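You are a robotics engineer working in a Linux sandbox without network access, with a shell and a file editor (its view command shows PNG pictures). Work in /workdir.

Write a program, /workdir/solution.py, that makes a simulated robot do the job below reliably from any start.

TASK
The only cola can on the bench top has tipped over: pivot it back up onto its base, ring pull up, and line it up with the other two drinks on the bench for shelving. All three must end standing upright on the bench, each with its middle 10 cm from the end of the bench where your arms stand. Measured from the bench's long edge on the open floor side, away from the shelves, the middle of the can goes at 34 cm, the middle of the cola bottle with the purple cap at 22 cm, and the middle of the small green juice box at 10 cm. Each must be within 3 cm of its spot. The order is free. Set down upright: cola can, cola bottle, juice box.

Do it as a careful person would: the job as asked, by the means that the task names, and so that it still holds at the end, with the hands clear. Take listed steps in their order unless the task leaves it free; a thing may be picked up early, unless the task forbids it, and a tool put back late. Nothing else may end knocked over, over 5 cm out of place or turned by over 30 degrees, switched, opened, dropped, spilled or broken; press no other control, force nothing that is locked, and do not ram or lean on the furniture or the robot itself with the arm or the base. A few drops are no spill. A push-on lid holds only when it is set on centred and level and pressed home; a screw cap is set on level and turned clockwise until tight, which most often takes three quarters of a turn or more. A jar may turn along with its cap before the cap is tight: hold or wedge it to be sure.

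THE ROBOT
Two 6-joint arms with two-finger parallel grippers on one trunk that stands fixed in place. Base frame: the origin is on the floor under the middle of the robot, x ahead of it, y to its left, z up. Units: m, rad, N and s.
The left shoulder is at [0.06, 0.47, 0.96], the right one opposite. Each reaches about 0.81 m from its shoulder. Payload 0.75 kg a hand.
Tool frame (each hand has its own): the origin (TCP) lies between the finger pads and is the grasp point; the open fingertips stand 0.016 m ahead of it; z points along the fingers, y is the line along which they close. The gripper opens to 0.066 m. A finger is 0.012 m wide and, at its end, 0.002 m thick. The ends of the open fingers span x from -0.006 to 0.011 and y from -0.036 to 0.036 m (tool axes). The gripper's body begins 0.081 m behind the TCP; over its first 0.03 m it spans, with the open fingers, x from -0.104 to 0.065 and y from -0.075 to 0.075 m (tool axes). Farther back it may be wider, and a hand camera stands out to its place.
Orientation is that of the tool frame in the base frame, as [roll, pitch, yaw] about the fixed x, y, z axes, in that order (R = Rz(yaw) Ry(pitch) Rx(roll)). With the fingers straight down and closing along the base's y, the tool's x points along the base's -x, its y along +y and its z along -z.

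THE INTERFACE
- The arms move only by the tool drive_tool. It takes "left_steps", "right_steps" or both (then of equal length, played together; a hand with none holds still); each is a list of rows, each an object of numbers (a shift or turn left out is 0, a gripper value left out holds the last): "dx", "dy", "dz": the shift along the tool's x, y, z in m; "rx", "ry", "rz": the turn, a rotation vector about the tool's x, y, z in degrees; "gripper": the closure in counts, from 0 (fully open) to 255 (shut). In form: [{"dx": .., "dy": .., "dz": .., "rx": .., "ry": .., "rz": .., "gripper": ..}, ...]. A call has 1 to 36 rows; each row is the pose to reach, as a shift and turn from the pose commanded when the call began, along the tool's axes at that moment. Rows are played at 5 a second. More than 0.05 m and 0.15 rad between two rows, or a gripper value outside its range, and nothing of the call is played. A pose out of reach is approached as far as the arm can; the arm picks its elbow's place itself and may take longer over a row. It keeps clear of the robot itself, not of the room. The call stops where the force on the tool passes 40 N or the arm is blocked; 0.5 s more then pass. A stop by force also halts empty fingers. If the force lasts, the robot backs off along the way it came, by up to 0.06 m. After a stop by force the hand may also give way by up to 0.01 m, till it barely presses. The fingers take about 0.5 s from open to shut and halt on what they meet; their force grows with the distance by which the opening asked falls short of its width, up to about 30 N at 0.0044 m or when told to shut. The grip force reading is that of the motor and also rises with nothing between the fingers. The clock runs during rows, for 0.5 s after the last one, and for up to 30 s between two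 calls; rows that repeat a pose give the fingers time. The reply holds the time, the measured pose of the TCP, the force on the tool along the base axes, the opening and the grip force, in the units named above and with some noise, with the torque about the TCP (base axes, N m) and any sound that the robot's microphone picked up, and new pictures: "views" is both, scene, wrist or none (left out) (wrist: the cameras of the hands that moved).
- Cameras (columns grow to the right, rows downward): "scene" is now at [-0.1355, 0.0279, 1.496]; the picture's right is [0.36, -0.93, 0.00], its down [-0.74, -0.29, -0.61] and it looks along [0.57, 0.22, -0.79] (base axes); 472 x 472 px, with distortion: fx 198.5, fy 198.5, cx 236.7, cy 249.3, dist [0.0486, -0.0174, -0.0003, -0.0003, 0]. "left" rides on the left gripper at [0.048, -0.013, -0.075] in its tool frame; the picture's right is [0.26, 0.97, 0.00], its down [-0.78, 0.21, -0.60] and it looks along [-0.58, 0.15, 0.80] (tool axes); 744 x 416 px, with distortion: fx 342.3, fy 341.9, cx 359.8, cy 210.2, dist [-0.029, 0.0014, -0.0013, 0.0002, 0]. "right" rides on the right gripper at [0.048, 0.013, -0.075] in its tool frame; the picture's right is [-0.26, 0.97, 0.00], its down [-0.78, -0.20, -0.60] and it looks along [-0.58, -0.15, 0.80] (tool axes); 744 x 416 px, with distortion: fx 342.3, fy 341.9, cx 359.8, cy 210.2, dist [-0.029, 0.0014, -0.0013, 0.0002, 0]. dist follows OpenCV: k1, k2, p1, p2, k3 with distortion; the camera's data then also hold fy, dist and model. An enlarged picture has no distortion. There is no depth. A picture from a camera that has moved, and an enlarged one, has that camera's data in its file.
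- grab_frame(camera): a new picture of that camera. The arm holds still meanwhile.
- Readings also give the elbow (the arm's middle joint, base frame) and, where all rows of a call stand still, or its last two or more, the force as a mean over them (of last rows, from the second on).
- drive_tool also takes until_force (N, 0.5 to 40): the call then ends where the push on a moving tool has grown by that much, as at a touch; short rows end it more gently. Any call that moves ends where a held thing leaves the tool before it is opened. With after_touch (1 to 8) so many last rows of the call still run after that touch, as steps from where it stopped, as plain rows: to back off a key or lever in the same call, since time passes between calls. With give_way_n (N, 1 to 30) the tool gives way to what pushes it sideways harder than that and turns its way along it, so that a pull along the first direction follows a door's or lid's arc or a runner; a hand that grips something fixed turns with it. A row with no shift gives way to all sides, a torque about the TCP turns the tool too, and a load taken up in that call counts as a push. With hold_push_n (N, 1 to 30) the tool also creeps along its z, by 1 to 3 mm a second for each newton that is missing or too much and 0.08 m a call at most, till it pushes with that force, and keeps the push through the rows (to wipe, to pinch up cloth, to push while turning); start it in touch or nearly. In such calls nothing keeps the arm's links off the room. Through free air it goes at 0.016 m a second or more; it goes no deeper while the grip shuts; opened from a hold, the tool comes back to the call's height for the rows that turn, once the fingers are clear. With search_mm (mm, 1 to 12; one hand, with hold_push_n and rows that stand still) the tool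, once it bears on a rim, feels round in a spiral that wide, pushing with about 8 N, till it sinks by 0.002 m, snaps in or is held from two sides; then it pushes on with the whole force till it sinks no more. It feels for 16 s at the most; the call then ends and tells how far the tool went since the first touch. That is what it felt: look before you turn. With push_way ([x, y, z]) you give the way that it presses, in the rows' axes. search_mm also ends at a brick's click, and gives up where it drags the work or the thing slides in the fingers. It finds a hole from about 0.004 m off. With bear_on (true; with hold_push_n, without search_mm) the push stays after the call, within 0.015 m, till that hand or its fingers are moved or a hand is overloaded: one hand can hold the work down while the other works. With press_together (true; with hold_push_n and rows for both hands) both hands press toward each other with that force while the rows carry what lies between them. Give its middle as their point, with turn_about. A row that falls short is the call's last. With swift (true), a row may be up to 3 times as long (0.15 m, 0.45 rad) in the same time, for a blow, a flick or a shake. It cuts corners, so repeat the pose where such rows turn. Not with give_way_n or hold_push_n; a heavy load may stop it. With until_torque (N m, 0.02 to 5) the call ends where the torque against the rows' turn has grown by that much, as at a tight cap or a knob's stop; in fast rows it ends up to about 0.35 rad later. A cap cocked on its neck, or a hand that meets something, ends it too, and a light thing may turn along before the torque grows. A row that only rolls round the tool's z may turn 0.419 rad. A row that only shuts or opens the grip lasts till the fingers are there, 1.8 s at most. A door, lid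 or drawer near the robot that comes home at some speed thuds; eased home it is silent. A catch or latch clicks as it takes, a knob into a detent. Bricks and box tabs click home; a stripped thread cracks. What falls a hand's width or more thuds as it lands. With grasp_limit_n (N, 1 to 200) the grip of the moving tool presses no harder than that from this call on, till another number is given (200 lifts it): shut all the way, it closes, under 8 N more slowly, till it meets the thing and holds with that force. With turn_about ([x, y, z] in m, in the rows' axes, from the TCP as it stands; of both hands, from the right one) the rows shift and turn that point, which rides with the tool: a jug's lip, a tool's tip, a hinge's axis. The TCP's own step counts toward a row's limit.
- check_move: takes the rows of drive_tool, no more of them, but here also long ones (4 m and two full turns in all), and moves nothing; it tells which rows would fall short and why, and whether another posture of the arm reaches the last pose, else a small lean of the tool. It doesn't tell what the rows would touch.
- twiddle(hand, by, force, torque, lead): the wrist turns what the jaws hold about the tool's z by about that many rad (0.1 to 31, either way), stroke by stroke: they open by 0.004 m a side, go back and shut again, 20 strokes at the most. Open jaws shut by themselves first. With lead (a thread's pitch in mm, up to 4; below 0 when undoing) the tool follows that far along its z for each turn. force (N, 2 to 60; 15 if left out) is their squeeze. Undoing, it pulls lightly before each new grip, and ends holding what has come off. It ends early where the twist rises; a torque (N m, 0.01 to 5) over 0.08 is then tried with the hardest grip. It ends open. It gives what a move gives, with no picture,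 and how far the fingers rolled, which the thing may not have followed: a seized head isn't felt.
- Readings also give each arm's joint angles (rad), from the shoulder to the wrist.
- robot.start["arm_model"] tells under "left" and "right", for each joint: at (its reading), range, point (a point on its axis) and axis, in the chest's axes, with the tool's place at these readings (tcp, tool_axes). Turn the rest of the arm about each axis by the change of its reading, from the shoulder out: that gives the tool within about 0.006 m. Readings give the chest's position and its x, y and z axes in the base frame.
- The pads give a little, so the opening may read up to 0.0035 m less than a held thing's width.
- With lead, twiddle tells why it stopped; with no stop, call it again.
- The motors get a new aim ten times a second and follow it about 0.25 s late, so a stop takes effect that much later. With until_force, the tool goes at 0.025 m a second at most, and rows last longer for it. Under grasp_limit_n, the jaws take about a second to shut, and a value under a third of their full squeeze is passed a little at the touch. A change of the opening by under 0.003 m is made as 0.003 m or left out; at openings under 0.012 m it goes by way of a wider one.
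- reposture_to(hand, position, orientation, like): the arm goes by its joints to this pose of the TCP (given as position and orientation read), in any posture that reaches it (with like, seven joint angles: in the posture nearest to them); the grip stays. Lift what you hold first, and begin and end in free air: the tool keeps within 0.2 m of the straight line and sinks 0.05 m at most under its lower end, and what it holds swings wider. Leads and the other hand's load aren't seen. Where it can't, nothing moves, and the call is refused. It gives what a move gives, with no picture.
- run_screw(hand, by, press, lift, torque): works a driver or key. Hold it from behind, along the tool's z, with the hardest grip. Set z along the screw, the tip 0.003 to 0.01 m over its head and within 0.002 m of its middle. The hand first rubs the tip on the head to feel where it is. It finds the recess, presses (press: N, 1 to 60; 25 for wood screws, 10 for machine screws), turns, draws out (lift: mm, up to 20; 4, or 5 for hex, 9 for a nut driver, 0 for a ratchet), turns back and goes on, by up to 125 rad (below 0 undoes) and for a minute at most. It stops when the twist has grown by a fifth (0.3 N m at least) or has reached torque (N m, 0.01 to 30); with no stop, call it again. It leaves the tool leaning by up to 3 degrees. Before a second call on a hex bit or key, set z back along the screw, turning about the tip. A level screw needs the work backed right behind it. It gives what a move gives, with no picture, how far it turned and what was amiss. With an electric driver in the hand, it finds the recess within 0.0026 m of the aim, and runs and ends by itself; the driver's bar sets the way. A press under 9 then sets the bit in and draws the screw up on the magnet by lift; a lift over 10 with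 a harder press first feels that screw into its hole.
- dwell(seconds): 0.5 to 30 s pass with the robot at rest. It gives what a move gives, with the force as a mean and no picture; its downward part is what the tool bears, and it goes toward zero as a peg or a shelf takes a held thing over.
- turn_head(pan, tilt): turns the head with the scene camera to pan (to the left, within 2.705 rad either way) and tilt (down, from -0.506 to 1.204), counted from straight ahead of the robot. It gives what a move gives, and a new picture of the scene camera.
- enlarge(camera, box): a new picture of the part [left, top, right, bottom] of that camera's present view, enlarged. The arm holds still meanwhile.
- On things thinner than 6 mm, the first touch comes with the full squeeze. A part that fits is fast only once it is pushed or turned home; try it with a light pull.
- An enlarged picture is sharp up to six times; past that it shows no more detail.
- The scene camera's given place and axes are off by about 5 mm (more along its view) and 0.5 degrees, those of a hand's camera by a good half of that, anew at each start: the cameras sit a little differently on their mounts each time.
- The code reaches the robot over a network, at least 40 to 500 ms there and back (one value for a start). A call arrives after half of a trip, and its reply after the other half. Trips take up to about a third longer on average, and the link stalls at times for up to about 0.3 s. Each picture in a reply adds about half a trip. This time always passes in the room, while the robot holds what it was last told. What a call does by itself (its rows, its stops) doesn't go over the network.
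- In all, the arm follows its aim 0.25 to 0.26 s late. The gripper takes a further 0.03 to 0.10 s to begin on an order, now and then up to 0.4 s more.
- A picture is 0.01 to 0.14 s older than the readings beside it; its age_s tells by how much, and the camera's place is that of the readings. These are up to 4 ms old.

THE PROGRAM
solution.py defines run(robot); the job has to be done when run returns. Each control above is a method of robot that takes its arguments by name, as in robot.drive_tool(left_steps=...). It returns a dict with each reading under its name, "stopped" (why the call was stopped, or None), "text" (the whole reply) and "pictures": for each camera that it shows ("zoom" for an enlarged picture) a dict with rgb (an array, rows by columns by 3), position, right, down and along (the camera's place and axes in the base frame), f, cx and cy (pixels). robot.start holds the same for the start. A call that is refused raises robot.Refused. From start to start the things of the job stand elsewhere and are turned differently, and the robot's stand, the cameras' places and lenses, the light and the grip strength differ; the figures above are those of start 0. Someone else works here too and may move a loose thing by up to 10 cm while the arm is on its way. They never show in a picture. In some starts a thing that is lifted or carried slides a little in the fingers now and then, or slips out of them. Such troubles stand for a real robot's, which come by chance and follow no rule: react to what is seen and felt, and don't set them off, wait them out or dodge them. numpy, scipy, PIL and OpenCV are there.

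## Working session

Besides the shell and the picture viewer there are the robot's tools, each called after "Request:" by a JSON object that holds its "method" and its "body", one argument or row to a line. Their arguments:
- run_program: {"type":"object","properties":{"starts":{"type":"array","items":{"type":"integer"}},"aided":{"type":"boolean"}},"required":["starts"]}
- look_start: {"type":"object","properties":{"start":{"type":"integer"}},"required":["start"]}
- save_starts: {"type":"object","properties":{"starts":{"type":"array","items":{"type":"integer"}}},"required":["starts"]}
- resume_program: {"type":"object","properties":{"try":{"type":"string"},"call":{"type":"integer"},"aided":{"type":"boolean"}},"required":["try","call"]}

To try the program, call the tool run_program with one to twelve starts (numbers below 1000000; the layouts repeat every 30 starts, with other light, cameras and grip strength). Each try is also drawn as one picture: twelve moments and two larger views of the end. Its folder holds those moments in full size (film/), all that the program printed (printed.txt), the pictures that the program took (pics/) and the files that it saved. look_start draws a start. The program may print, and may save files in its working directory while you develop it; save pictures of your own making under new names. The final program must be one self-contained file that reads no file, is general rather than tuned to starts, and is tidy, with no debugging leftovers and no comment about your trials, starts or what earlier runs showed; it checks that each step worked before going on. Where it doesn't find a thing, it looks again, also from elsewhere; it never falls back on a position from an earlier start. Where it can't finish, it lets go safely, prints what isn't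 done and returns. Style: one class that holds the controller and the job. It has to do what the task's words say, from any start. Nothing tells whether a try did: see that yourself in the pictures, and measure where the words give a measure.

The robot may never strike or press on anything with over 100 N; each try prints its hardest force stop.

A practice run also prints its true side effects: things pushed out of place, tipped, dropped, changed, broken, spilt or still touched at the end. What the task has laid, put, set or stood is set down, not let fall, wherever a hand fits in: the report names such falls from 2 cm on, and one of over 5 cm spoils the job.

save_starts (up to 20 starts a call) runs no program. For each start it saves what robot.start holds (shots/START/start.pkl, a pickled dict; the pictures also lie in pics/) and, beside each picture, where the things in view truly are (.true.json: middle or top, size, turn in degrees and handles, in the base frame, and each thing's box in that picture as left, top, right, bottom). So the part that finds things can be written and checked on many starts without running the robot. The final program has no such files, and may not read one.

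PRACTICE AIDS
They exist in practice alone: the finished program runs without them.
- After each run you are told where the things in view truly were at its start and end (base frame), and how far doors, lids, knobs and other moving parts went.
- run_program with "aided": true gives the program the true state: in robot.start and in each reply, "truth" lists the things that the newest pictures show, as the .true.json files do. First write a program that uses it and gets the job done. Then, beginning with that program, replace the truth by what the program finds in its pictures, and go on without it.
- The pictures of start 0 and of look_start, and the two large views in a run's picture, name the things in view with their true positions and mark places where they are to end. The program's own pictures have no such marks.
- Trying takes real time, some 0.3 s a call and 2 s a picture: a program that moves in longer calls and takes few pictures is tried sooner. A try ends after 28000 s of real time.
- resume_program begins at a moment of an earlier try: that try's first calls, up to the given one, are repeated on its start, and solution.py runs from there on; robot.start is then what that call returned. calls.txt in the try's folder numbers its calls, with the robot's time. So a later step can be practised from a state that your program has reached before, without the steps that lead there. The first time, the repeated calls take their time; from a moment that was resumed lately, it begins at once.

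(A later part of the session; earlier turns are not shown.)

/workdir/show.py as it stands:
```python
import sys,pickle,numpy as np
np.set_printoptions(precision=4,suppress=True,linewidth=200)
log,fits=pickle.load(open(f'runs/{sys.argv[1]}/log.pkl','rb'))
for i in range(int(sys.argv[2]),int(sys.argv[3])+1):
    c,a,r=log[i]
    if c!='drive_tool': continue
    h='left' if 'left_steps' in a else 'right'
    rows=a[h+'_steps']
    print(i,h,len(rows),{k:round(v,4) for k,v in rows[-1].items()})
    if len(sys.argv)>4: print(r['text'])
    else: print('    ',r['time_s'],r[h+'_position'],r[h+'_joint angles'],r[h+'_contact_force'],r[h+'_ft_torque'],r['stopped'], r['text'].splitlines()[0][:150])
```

```bash
cd /workdir && awk '/PLAN juice/{c++} c>=1' runs/017_start15/out.txt | grep -v -E "unmoved|bench" | cut -c1-170 | head -110
```

```text
83 82.2 PLAN juice box right heading 0.07 lean 0.50 [-117.3   67.9    0. ] [-117.3   67.9    0. ]
84 86.6 drive right [ 408.6 -154.4 1123.2] miss [-0.7  0.7  3.2] [ 0.3 -0.2  0.1] F [-8.4, -11.3, -6.6] 65.90 el 1.37 rows 8
86 90.5 drive right [ 409.4 -155.4  945.5] miss [ 0.1 -0.3  0.6] [-0.1  0.1 -0. ] F [-0.1, 0.5, 7.1] 65.90 el 1.76 rows 15
88 90.5 near right [ 2.3 24.3  8.2] [-0.7 -3.2  3.1] tool [-63.1  24.6  99.7] mount [ 2.1 -0.3 -0.5] 0.79 fit 0.80 0.82
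89 92.7 drive right [ 452.  -130.9  904.8] miss [ 0.2  0.2 -0.3] [ 0.  -0.2 -0.3] F [-10.1, -9.6, 1.4] 65.90 el 1.61 rows 6
91 92.7 near right [-2.8 -1.9 -2.1] [-0.2 -0.2  0.1] tool [-40.   -1.3  43.4] mount [ 1.5  0.2 -0.5] 0.79 fit 0.74 0.82
92 95.0 drive right [ 509.  -125.5  890. ] miss [ 0.5  0.4 -1. ] [0.  0.3 0.1] F [-13.3, -12.1, 0.2] 65.90 el 1.40 rows 5
94 95.0 near right [-0.9 -4.1 -2.3] [-0.4 -0.5 -0.9] tool [ 5.3 -4.2  4.3] mount [ 1.5  0.2 -0.5] 0.79 fit 0.61 0.80
95 96.5 drive right [ 505.7 -131.6  883.9] miss [-2.  -1.7 -4.8] [-0.8  0.5 -0. ] F [9.5, 7.8, 0.1] 65.90 el 1.42 rows 1
96 97.3 drive right [ 506.4 -129.4  886.1] miss [-1.3  0.5 -2.6] [ 0.3  0.1 -0.2] F [1.4, 3.0, -6.7] 65.90 el 1.42 rows 1
98 97.3 near right [-0.1  0.8 -0.7] [ 0.  -0.1  0.1] tool [1.  0.1 2.9] mount [ 1.2 -0.1 -1.2] 0.81 fit 0.64 0.81
99 100.8 grip right 255 [ 508.5 -128.8  888.7] 35.90 8.40 None
      TRUE juice box [ 509. -138.  859.] yaw -177.0 tilt 0
101 102.1 drive right [ 508.8 -128.5  909.6] miss [0.3 0.3 7.9] [ 0.6 -0.5  0.1] F [1.2, 1.6, -3.7] 35.90 el 1.40 rows 2
      TRUE juice box [ 511. -139.  859.] yaw -177.0 tilt 1
102 103.0 drive right [ 511.  -128.7  909.6] miss [2.5 0.1 7.9] [ 0.1 -0.9  0.1] F [-12.3, -11.4, 5.7] 35.90 el 1.39 rows 1
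102 103.0 lifted
      TRUE juice box [ 485. -123.  862.] yaw -178.0 tilt 20
104 104.8 drive right [ 472.7 -110.   905.4] miss [ 3.3 -3.8  3.7] [-0.4 -0.6 -0.2] F [11.3, 8.7, 2.1] 36.70 el 1.46 rows 5
104 104.8 carried
      TRUE juice box [ 484. -123.  862.] yaw -178.0 tilt 21
      TRUE juice box [449. -92. 856.] yaw -178.0 tilt 43
106 106.8 drive right [426.4 -81.9 893.7] miss [-3.9  1.6 -8. ] [-0.1  0.9  0. ] F [9.8, 12.1, 0.8] 35.90 el 1.50 rows 6
106 106.8 carried
      TRUE juice box [412. -72. 858.] yaw -177.0 tilt 46
108 108.6 drive right [388.3 -61.1 894.8] miss [-2.9 -0.2 -6.9] [-0.6  0.9  0.1] F [9.3, 15.6, -0.9] 35.90 el 1.50 rows 5
108 108.6 carried
      TRUE juice box [412. -72. 859.] yaw -177.0 tilt 46
      TRUE juice box [413. -71. 857.] yaw -178.0 tilt 46
110 109.8 drive right [388.9 -60.3 893.1] miss [0.6 0.8 4.4] [ 0.5 -0.5 -0.1] F [0.6, -2.1, -0.5] 35.90 el 1.51 rows 2
      TRUE juice box [414. -72. 852.] yaw -176.0 tilt 54
111 110.8 drive right [387.2 -61.8 885. ] miss [-1.1 -0.7 -3.7] [-0.4  0.3 -0.1] F [-8.3, -11.3, 1.2] 35.90 el 1.51 rows 2
      TRUE juice box [416. -71. 850.] yaw -176.0 tilt 58
112 111.8 drive right [388.9 -60.6 881.7] miss [0.6 0.5 0.7] [-0.1 -0.   0.1] F [-2.2, 0.0, 6.6] 35.90 el 1.51 rows 2
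      TRUE juice box [418. -71. 848.] yaw -176.0 tilt 61
113 112.9 drive right [389.1 -60.7 878.5] miss [0.8 0.4 0.8] [-0.1 -0.1 -0.2] F [0.9, 2.2, 7.0] 35.90 el 1.52 rows 2
114 113.7 drive right [389.1 -60.7 878.3] miss [ 0.   0.  -0.2] [ 0.1 -0.1  0.1] F [0.3, 1.9, 6.2] 35.90 el 1.52 rows 1
114 113.7 down
      TRUE juice box [413. -72. 823.] yaw -1.0 tilt 91
116 115.1 grip right 0 [388.8 -60.2 877.6] 65.50 0.00 None
118 116.6 drive right [388.8 -59.4 913.7] miss [0.  0.8 1.1] [0.1 0.2 0.2] F [-0.2, 1.2, -9.2] 65.50 el 1.48 rows 4
119 120.7 drive right [ 329.1 -250.4 1117.5] miss [-0.9 -0.4 -2.5] [ 0.  -0.2 -0.1] F [9.2, 9.3, 3.6] 65.50 el 1.66 rows 16
122 121.8 find juice box rough 0.56 0.60 False fit 0.65 0.73 False [120.5  97.2]
123 121.8 find cola bottle rough 0.74 0.70 True fit 0.71 0.78 True [300.9 185.1]
124 121.8 find cola can rough 0.57 0.75 True fit 0.66 0.82 True [103.6 337.7]
124 121.8 PLAN cola bottle left heading -0.59 lean 1.40 [-201.3   33.1    0. ] [-201.3   33.1    0. ]
125 128.0 drive left [ 497.6   67.2 1118.1] miss [-0.5 -2.4 -1.9] [ 0.7 -0.1 -0.2] F [-8.2, 10.4, 1.3] 65.90 el 1.68 rows 15
127 130.0 drive left [ 506.5   63.9 1051.9] miss [ 1.   1.1 -0.1] [-0.  -0.1 -0.1] F [1.5, -1.1, 6.5] 65.90 el 1.76 rows 6
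129 130.0 near left [12.9  9.6 11. ] [ 3.1 -2.2 -0.3] tool [  4.4  13.9 109.9] mount [ 0.6  0.1 -0.5] 0.89 fit 0.91 0.98
130 132.3 drive left [ 565.3   42.7 1036.2] miss [ 1.2  0.9 -0.8] [-0.2  0.2  0.2] F [-12.4, 9.7, 1.1] 65.90 el 1.51 rows 6
132 132.3 near left [-1.5  0.8 -3.3] [ 1.2 -0.3 -0.4] tool [ 2.5 -2.  46.3] mount [ 0.6  0.1 -0.5] 0.89 fit 0.91 0.99
133 134.1 drive left [ 599.2   16.6 1029.2] miss [-0.9 -1.1 -0.5] [ 0.2 -0.1 -0. ] F [-14.4, 9.7, 1.5] 65.90 el 1.27 rows 4
135 134.1 near left [-0.3  1.1 -1.5] [0.2 0.1 1.1] tool [4.9 2.1 2.6] mount [ 0.6  0.1 -0.5] 0.89 fit 0.85 0.97
136 137.0 grip left 255 [ 600.8   16.4 1029. ] 29.30 17.60 None
      TRUE cola bottle [565.  17. 915.] yaw -141.0 tilt 7
138 139.1 drive left [ 558.1   23.3 1030.9] miss [-2.4  0.3  1.9] [0.4 0.2 0.3] F [18.5, -15.6, -8.5] 28.90 el 1.47 rows 6
138 139.1 carried
      TRUE cola bottle [565.  17. 915.] yaw -141.0 tilt 8
      TRUE cola bottle [561.  20. 920.] yaw -142.0 tilt 4
140 140.1 drive left [ 559.8   23.2 1036.5] miss [-0.7  0.2 -5.5] [0.2 0.4 0.1] F [0.0, -3.6, -14.4] 28.90 el 1.45 rows 1
140 140.1 lifted
      TRUE cola bottle [522.  26. 926.] yaw -143.0 tilt 4
142 141.9 drive left [ 519.8   29.2 1042.2] miss [-0.5 -0.5  0.2] [ 0.2  0.1 -0.4] F [16.5, -14.8, -9.6] 28.90 el 1.61 rows 5
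142 141.9 carried
      TRUE cola bottle [522.  26. 925.] yaw -143.0 tilt 4
      TRUE cola bottle [483.  33. 925.] yaw -143.0 tilt 5
144 143.7 drive left [ 480.8   37.  1041.7] miss [ 0.8  0.7 -0.3] [-0.3 -0.2 -0.1] F [13.8, -15.3, -10.4] 28.90 el 1.76 rows 5
144 143.7 carried
      TRUE cola bottle [442.  39. 925.] yaw -144.0 tilt 5
146 145.5 drive left [ 439.4   42.6 1041.3] miss [-0.3 -0.3 -0.7] [-0.1 -0.1 -0. ] F [13.3, -15.2, -10.9] 28.90 el 1.89 rows 5
146 145.5 carried
      TRUE cola bottle [442.  40. 925.] yaw -144.0 tilt 5
      TRUE cola bottle [403.  48. 926.] yaw -144.0 tilt 5
148 147.3 drive left [ 399.5   49.7 1042.9] miss [0.  0.2 0.9] [ 0.2 -0.2  0.3] F [10.7, -14.4, -9.9] 28.90 el 1.99 rows 5
148 147.3 carried
      TRUE cola bottle [402.  48. 926.] yaw -144.0 tilt 5
      TRUE cola bottle [402.  48. 914.] yaw -143.0 tilt 4
150 149.0 drive left [ 399.7   48.7 1031.2] miss [ 0.2 -1.   2.2] [-0.4 -0.3  0.2] F [1.4, -1.5, 5.8] 28.90 el 2.00 rows 4
151 150.0 drive left [ 400.6   49.3 1030.9] miss [ 1.1 -0.4  3.7] [-0.5 -0.3  0.3] F [-1.0, -5.1, 4.5] 28.90 el 2.00 rows 2
      TRUE cola bottle [403.  48. 914.] yaw -144.0 tilt 3
152 151.5 drive left [ 401.3   49.6 1031.1] miss [ 1.8 -0.1  4.2] [-0.5 -0.6 -0.1] F [2.9, -6.9, 7.9] 28.90 el 2.01 rows 2
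      TRUE cola bottle [403.  49. 914.] yaw -144.0 tilt 3
153 152.4 drive left [ 401.4   50.9 1031. ] miss [ 0.1  1.3 -2.6] [0.4 0.3 0.1] F [0.5, 0.3, -0.7] 28.90 el 2.01 rows 1
153 152.4 down
      TRUE cola bottle [408.  50. 914.] yaw -145.0 tilt 1
155 153.7 grip left 0 [ 401.4   50.5 1028.7] 65.50 0.10 None
      TRUE cola bottle [410.  45. 914.] yaw -145.0 tilt 1
      TRUE cola bottle [408.  48. 913.] yaw -145.0 tilt 1
157 155.4 drive left [ 401.6   51.6 1061. ] miss [ 0.2  1.1 -2.7] [ 0.1 -0.   0.3] F [0.3, -0.5, -9.4] 65.50 el 1.97 rows 4
      TRUE cola bottle [410.  48. 913.] yaw -144.0 tilt 0
158 159.4 drive left [ 329.   379.5 1121.2] miss [-1.  -0.5  1.2] [-0.7 -0.3 -0.4] F [-8.0, 2.0, -8.9] 65.50 el 1.82 rows 17
161 160.5 find juice box rough 0.57 0.60 False fit 0.65 0.72 False [120.5  97.2]
162 160.5 find cola bottle rough 0.75 0.72 True fit 0.68 0.79 True [117.  217.8]
163 160.5 find cola can rough 0.57 0.77 True fit 0.66 0.82 True [103.6 337.7]
163 160.5 PLAN cola bottle left heading -0.91 lean 0.90 [-17.    2.1   0. ] [-17.    2.1   0. ]
164 165.5 drive left [ 344.1  117.  1117.3] miss [-0.7  0.8 -2.7] [0.9 0.2 0. ] F [-7.2, 9.7, -4.7] 65.50 el 1.84 rows 11
166 167.5 drive left [ 346.3  115.8 1051.9] miss [ 1.5 -0.4 -0.7] [-0.3 -0.2  0.2] F [0.7, -0.8, 6.1] 65.50 el 2.03 rows 6
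168 167.5 near left [ 3.7 10.3 -3.6] [ 1.3 -3.2  1. ] tool [-27.9   8.   96.4] mount [ 0.6  0.1 -0.5] 0.89 fit 0.86 0.98
169 169.9 drive left [ 382.8   82.  1023.7] miss [ 0.7 -1.   0.7] [-0.1 -0.1 -0. ] F [-7.0, 10.1, -2.3] 65.50 el 1.92 rows 5
171 169.9 near left [1.7 0.7 0.7] [2.  0.9 0.5] tool [-20.7   1.6  40.4] mount [ 0.6  0.1 -0.5] 0.89 fit 0.91 0.99
172 171.9 drive left [ 411.6   49.  1018.1] miss [ 0.1  0.8 -1.5] [0.2 0.3 0.3] F [-8.4, 11.6, -2.2] 65.50 el 1.74 rows 4
174 171.9 near left [0.2 2.9 2.1] [ 0.3 -0.1  2.9] tool [ 1.7  1.6 -0.4] mount [ 0.6  0.1 -0.5] 0.89 fit 0.89 0.99
      TRUE cola bottle [409.  47. 913.] yaw -144.0 tilt 0
175 174.6 grip left 255 [ 411.7   48.8 1017.7] 28.90 17.80 None
      TRUE cola bottle [407.  49. 915.] yaw -144.0 tilt 1
177 175.8 drive left [ 410.4   49.7 1019.3] miss [ -1.3   0.9 -11.4] [ 1.   1.1 -0. ] F [2.1, -2.0, -15.7] 28.90 el 1.73 rows 2
      TRUE cola bottle [411.  46. 935.] yaw -144.0 tilt 2
178 176.6 drive left [ 410.7   49.7 1039.9] miss [-1.   0.9  9.2] [-0.7 -0.6 -0.2] F [1.4, -2.9, -11.9] 28.90 el 1.72 rows 1
      TRUE cola bottle [411.  45. 924.] yaw -144.0 tilt 1
179 177.4 drive left [ 412.2   47.5 1028.6] miss [ 0.5 -1.3 -2.1] [0.1 0.1 0.1] F [-7.7, 9.0, -4.7] 28.90 el 1.71 rows 1
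```

```bash
cd /workdir && python show.py 017_start15 99 104 1 | grep -v -E "^left|chest|head|elbow|joint"; for r in 2 7; do grep -B32 -m1 TROUBLE runs/017_start$r/out.txt | grep -v -E "unmoved|bench" | cut -c1-150|head -24; done
```

```text
99 right 2 {'gripper': 255}
time_s: 100.8
right_position: [0.5085, -0.1288, 0.8887]
right_orientation: [-3.119, 0.501, -3.027]
right_contact_force: [6.2, 5.4, -1.0]
right_mean force: [4.22, 4.33, -5.22]
right_ft_torque: [0.02, 0.1, 0.0]
right_opening: 0.0359
right_finger_force: 8.4
101 right 2 {'dx': -0.0118, 'dy': -0.0001, 'dz': -0.0194, 'rx': -0.2685, 'ry': -0.6244, 'rz': 0.1277}
time_s: 102.1
right_position: [0.5088, -0.1285, 0.9096]
right_orientation: [-3.129, 0.511, -3.03]
right_contact_force: [1.2, 1.6, -3.7]
right_ft_torque: [0.27, -0.2, 0.13]
right_opening: 0.0359
right_finger_force: 8.1
102 right 1 {'dx': 0.0185, 'dy': -0.0016, 'dz': 0.0273, 'rx': 1.9666, 'ry': 2.4202, 'rz': -0.929}
time_s: 103.0
right_position: [0.511, -0.1287, 0.9096]
right_orientation: [-3.119, 0.517, -3.026]
right_contact_force: [-12.3, -11.4, 5.7]
right_ft_torque: [0.07, 0.14, -0.03]
right_opening: 0.0359
right_finger_force: 7.8
104 right 5 {'dx': 0.0308, 'dy': 0.0262, 'dz': -0.0304, 'rx': -1.0061, 'ry': -0.2934, 'rz': 0.4378}
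time_s: 104.8
right_position: [0.4727, -0.11, 0.9054]
right_orientation: [-3.11, 0.511, -3.026]
right_contact_force: [11.3, 8.7, 2.1]
right_ft_torque: [0.13, -0.18, 0.14]
right_opening: 0.0367
right_finger_force: 11.8
143 138.7 drive left [ 668.1  102.1 1024.9] miss [-1.1  0.2  8.5] [-0.2 -0.5 -0.1] F [5.5, -1.7, -7.9] 65.90 el 1.16 rows 1
145 138.7 near left [ 0.4 -0.6  0.9] [ 0.1  1.1 -0.4] tool [10.8 -0.2  5.8] mount [0.  0.2 6. ] 0.84 fit 0.83 0.99
146 140.0 drive left [ 669.6  101.1 1021.5] miss [ 0.  -0.1  4.2] [-0.3 -0.2  0.1] F [-17.8, 12.8, 2.2] 65.90 el 1.15 rows 1
147 140.8 drive left [ 670.2  100.2 1017.2] miss [ 0.6 -1.  -0.1] [-0.2 -0.2  0.1] F [4.0, -2.5, 5.5] 65.90 el 1.15 rows 1
149 140.8 near left [ 0.1  0.4 -1.1] [-0.   0.9 -0.3] tool [4.5 1.4 2.4] mount [0.  0.2 6. ] 0.84 fit 0.88 0.99
150 143.8 grip left 255 [ 670.   100.9 1015.6] 29.50 16.80 None
      TRUE cola bottle [645.  91. 915.] yaw -16.0 tilt 8
152 145.8 drive left [ 622.7  103.8 1015.7] miss [-0.   1.1  0.1] [0.  0.5 0.2] F [20.8, -16.7, -9.2] 29.30 el 1.39 rows 6
152 145.8 carried
      TRUE cola bottle [641.  90. 917.] yaw -16.0 tilt 7
154 146.9 drive left [ 621.5  101.9 1018.6] miss [ -1.2  -0.8 -10. ] [ 0.4  0.9 -0.2] F [1.8, -1.9, -17.0] 29.40 el 1.39 rows 2
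      TRUE cola bottle [643.  90. 922.] yaw -16.0 tilt 7
155 147.8 drive left [ 622.9  101.9 1023.5] miss [ 0.2 -0.8 -5.1] [0.2 0.4 0.2] F [5.4, -4.6, -16.6] 29.40 el 1.38 rows 1
155 147.8 lifted
      TRUE cola bottle [644.  90. 922.] yaw -16.0 tilt 7
      TRUE cola bottle [634.  92. 915.] yaw -17.0 tilt 5
      TRUE cola bottle [635.  92. 914.] yaw -17.0 tilt 5
158 150.0 drive left [ 619.   102.9 1014.6] miss [ 1.7 -0.2  3.1] [-0.  -0.7 -0.2] F [-3.9, 3.7, 5.8] 29.30 el 1.41 rows 2
      TRUE cola bottle [635.  93. 915.] yaw -17.0 tilt 5
159 151.2 drive left [ 618.8  104.2 1014.6] miss [1.5 1.1 4. ] [ 0.2 -0.5  0.2] F [1.9, 0.1, 4.8] 29.00 el 1.41 rows 2
160 152.2 drive left [ 618.6  103.7 1014.6] miss [1.3 0.6 4. ] [ 0.1 -0.5  0.1] F [2.1, -0.9, 6.3] 29.00 el 1.41 rows 2
161 153.0 drive left [ 618.1  103.4 1015. ] miss [-0.5 -0.3 -2.4] [-0.   0.6 -0.1] F [-2.2, 3.3, 0.6] 29.00 el 1.41 rows 1
161 153.0 down
      TRUE cola bottle [648.  91. 914.] yaw -17.0 tilt 1
112 110.3 down
      TRUE cola bottle [449. 101. 913.] yaw -67.0 tilt 0
114 111.7 grip left 0 [ 441.7   90.7 1026.7] 66.00 0.00 None
116 113.2 drive left [ 440.8   90.5 1056.4] miss [-0.9 -0.2 -5.3] [ 0.2  0.5 -0.2] F [-0.1, 1.5, -9.7] 66.00 el 1.85 rows 4
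117 117.3 drive left [ 328.5  379.5 1121.2] miss [-1.5 -0.5  1.2] [-0.5 -0.4 -0. ] F [-2.1, -2.0, -9.6] 66.00 el 1.82 rows 17
120 118.4 find juice box rough 0.75 0.68 True fit 0.75 0.73 True [262.5  72.6]
121 118.4 find cola bottle rough 0.79 0.66 True fit 0.72 0.74 True [106.8 218.9]
122 118.4 find cola can rough 0.61 0.80 True fit 0.75 0.83 True [100.9 339.1]
122 118.4 PLAN juice box right heading 0.65 lean 0.60 [-162.5   26.7    0. ] [-162.5   26.7    0. ]
123 122.8 drive right [ 459. -150. 1118.] miss [-1.8  0.2 -2. ] [-0.3  0.2  0.1] F [-14.7, -10.6, -9.0] 66.00 el 1.31 rows 6
125 126.8 drive right [ 519.2 -105.6  947.7] miss [ 2.  -0.3  2.7] [ 0.  -0.1 -0.1] F [-13.8, -12.5, -0.6] 66.00 el 1.41 rows 16
127 126.8 near right [12.1 -7.8  0.6] [ 3.4  2.1 -2.4] tool [-47.1 -11.7 113.8] mount [ 0.9  0.6 -1.1] 0.87 fit 0.79 0.73
128 129.1 drive right [560.1 -83.6 898.5] miss [0.3 3.5 1. ] [-0.  -0.2  0.4] F [-19.9, -14.4, -0.3] 66.00 el 1.22 rows 6
129 129.9 drive right [559.  -87.1 892.7] miss [-0.8  0.  -4.8] [ 0.1  0.7 -0.3] F [13.7, 11.4, 1.8] 66.00 el 1.23 rows 1
130 130.7 drive right [559.5 -88.3 898.1] miss [-0.3 -1.2  0.6] [ 0.2 -0.2 -0. ] F [22.0, 15.8, -1.5] 66.00 el 1.24 rows 1
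132 130.7 near right [ 1.8 -0.7  1.2] [-0.  -0.2 -2. ] tool [-41.6  -1.6  48.4] mount [ 0.9  0.4 -2. ] 0.89 fit 0.76 0.72
133 133.0 drive right [610.8 -53.1 889.2] miss [0.  0.4 2.5] [-0.   0.1  0.3] F [-28.8, -20.9, -1.3] 66.00 el 0.71 rows 6
135 133.0 near right [-2.4  3.3  1.6] [ 0.7 -1.2 -0.3] tool [4.  3.6 4.7] mount [ 0.6  0.5 -1.1] 0.90 fit 0.65 0.81
136 134.3 drive right [609.1 -50.5 884.3] miss [ 0.7 -0.2 -4. ] [-0.2 -0.1  0.1] F [14.9, 9.9, 4.1] 66.00 el 0.72 rows 1
137 135.1 drive right [606. -51. 884.] miss [-2.4 -0.7 -4.3] [-0.6  0.9 -0. ] F [5.7, 3.7, -3.0] 66.00 el 0.71 rows 1
139 137.2 grip right 0 [608.1 -48.9 891.8] 66.00 0.00 None
141 138.8 drive right [608.8 -49.6 925.1] miss [ 0.7 -0.7 -1.7] [-0.2 -0.1  0. ] F [4.0, 1.8, -7.9] 66.00 el 0.62 rows 4
141 138.8 TROUBLE the right arm stopped in row 1 (right hand): the force on the tool passed its limit at 40 N (the readings are from after the stop); 
```

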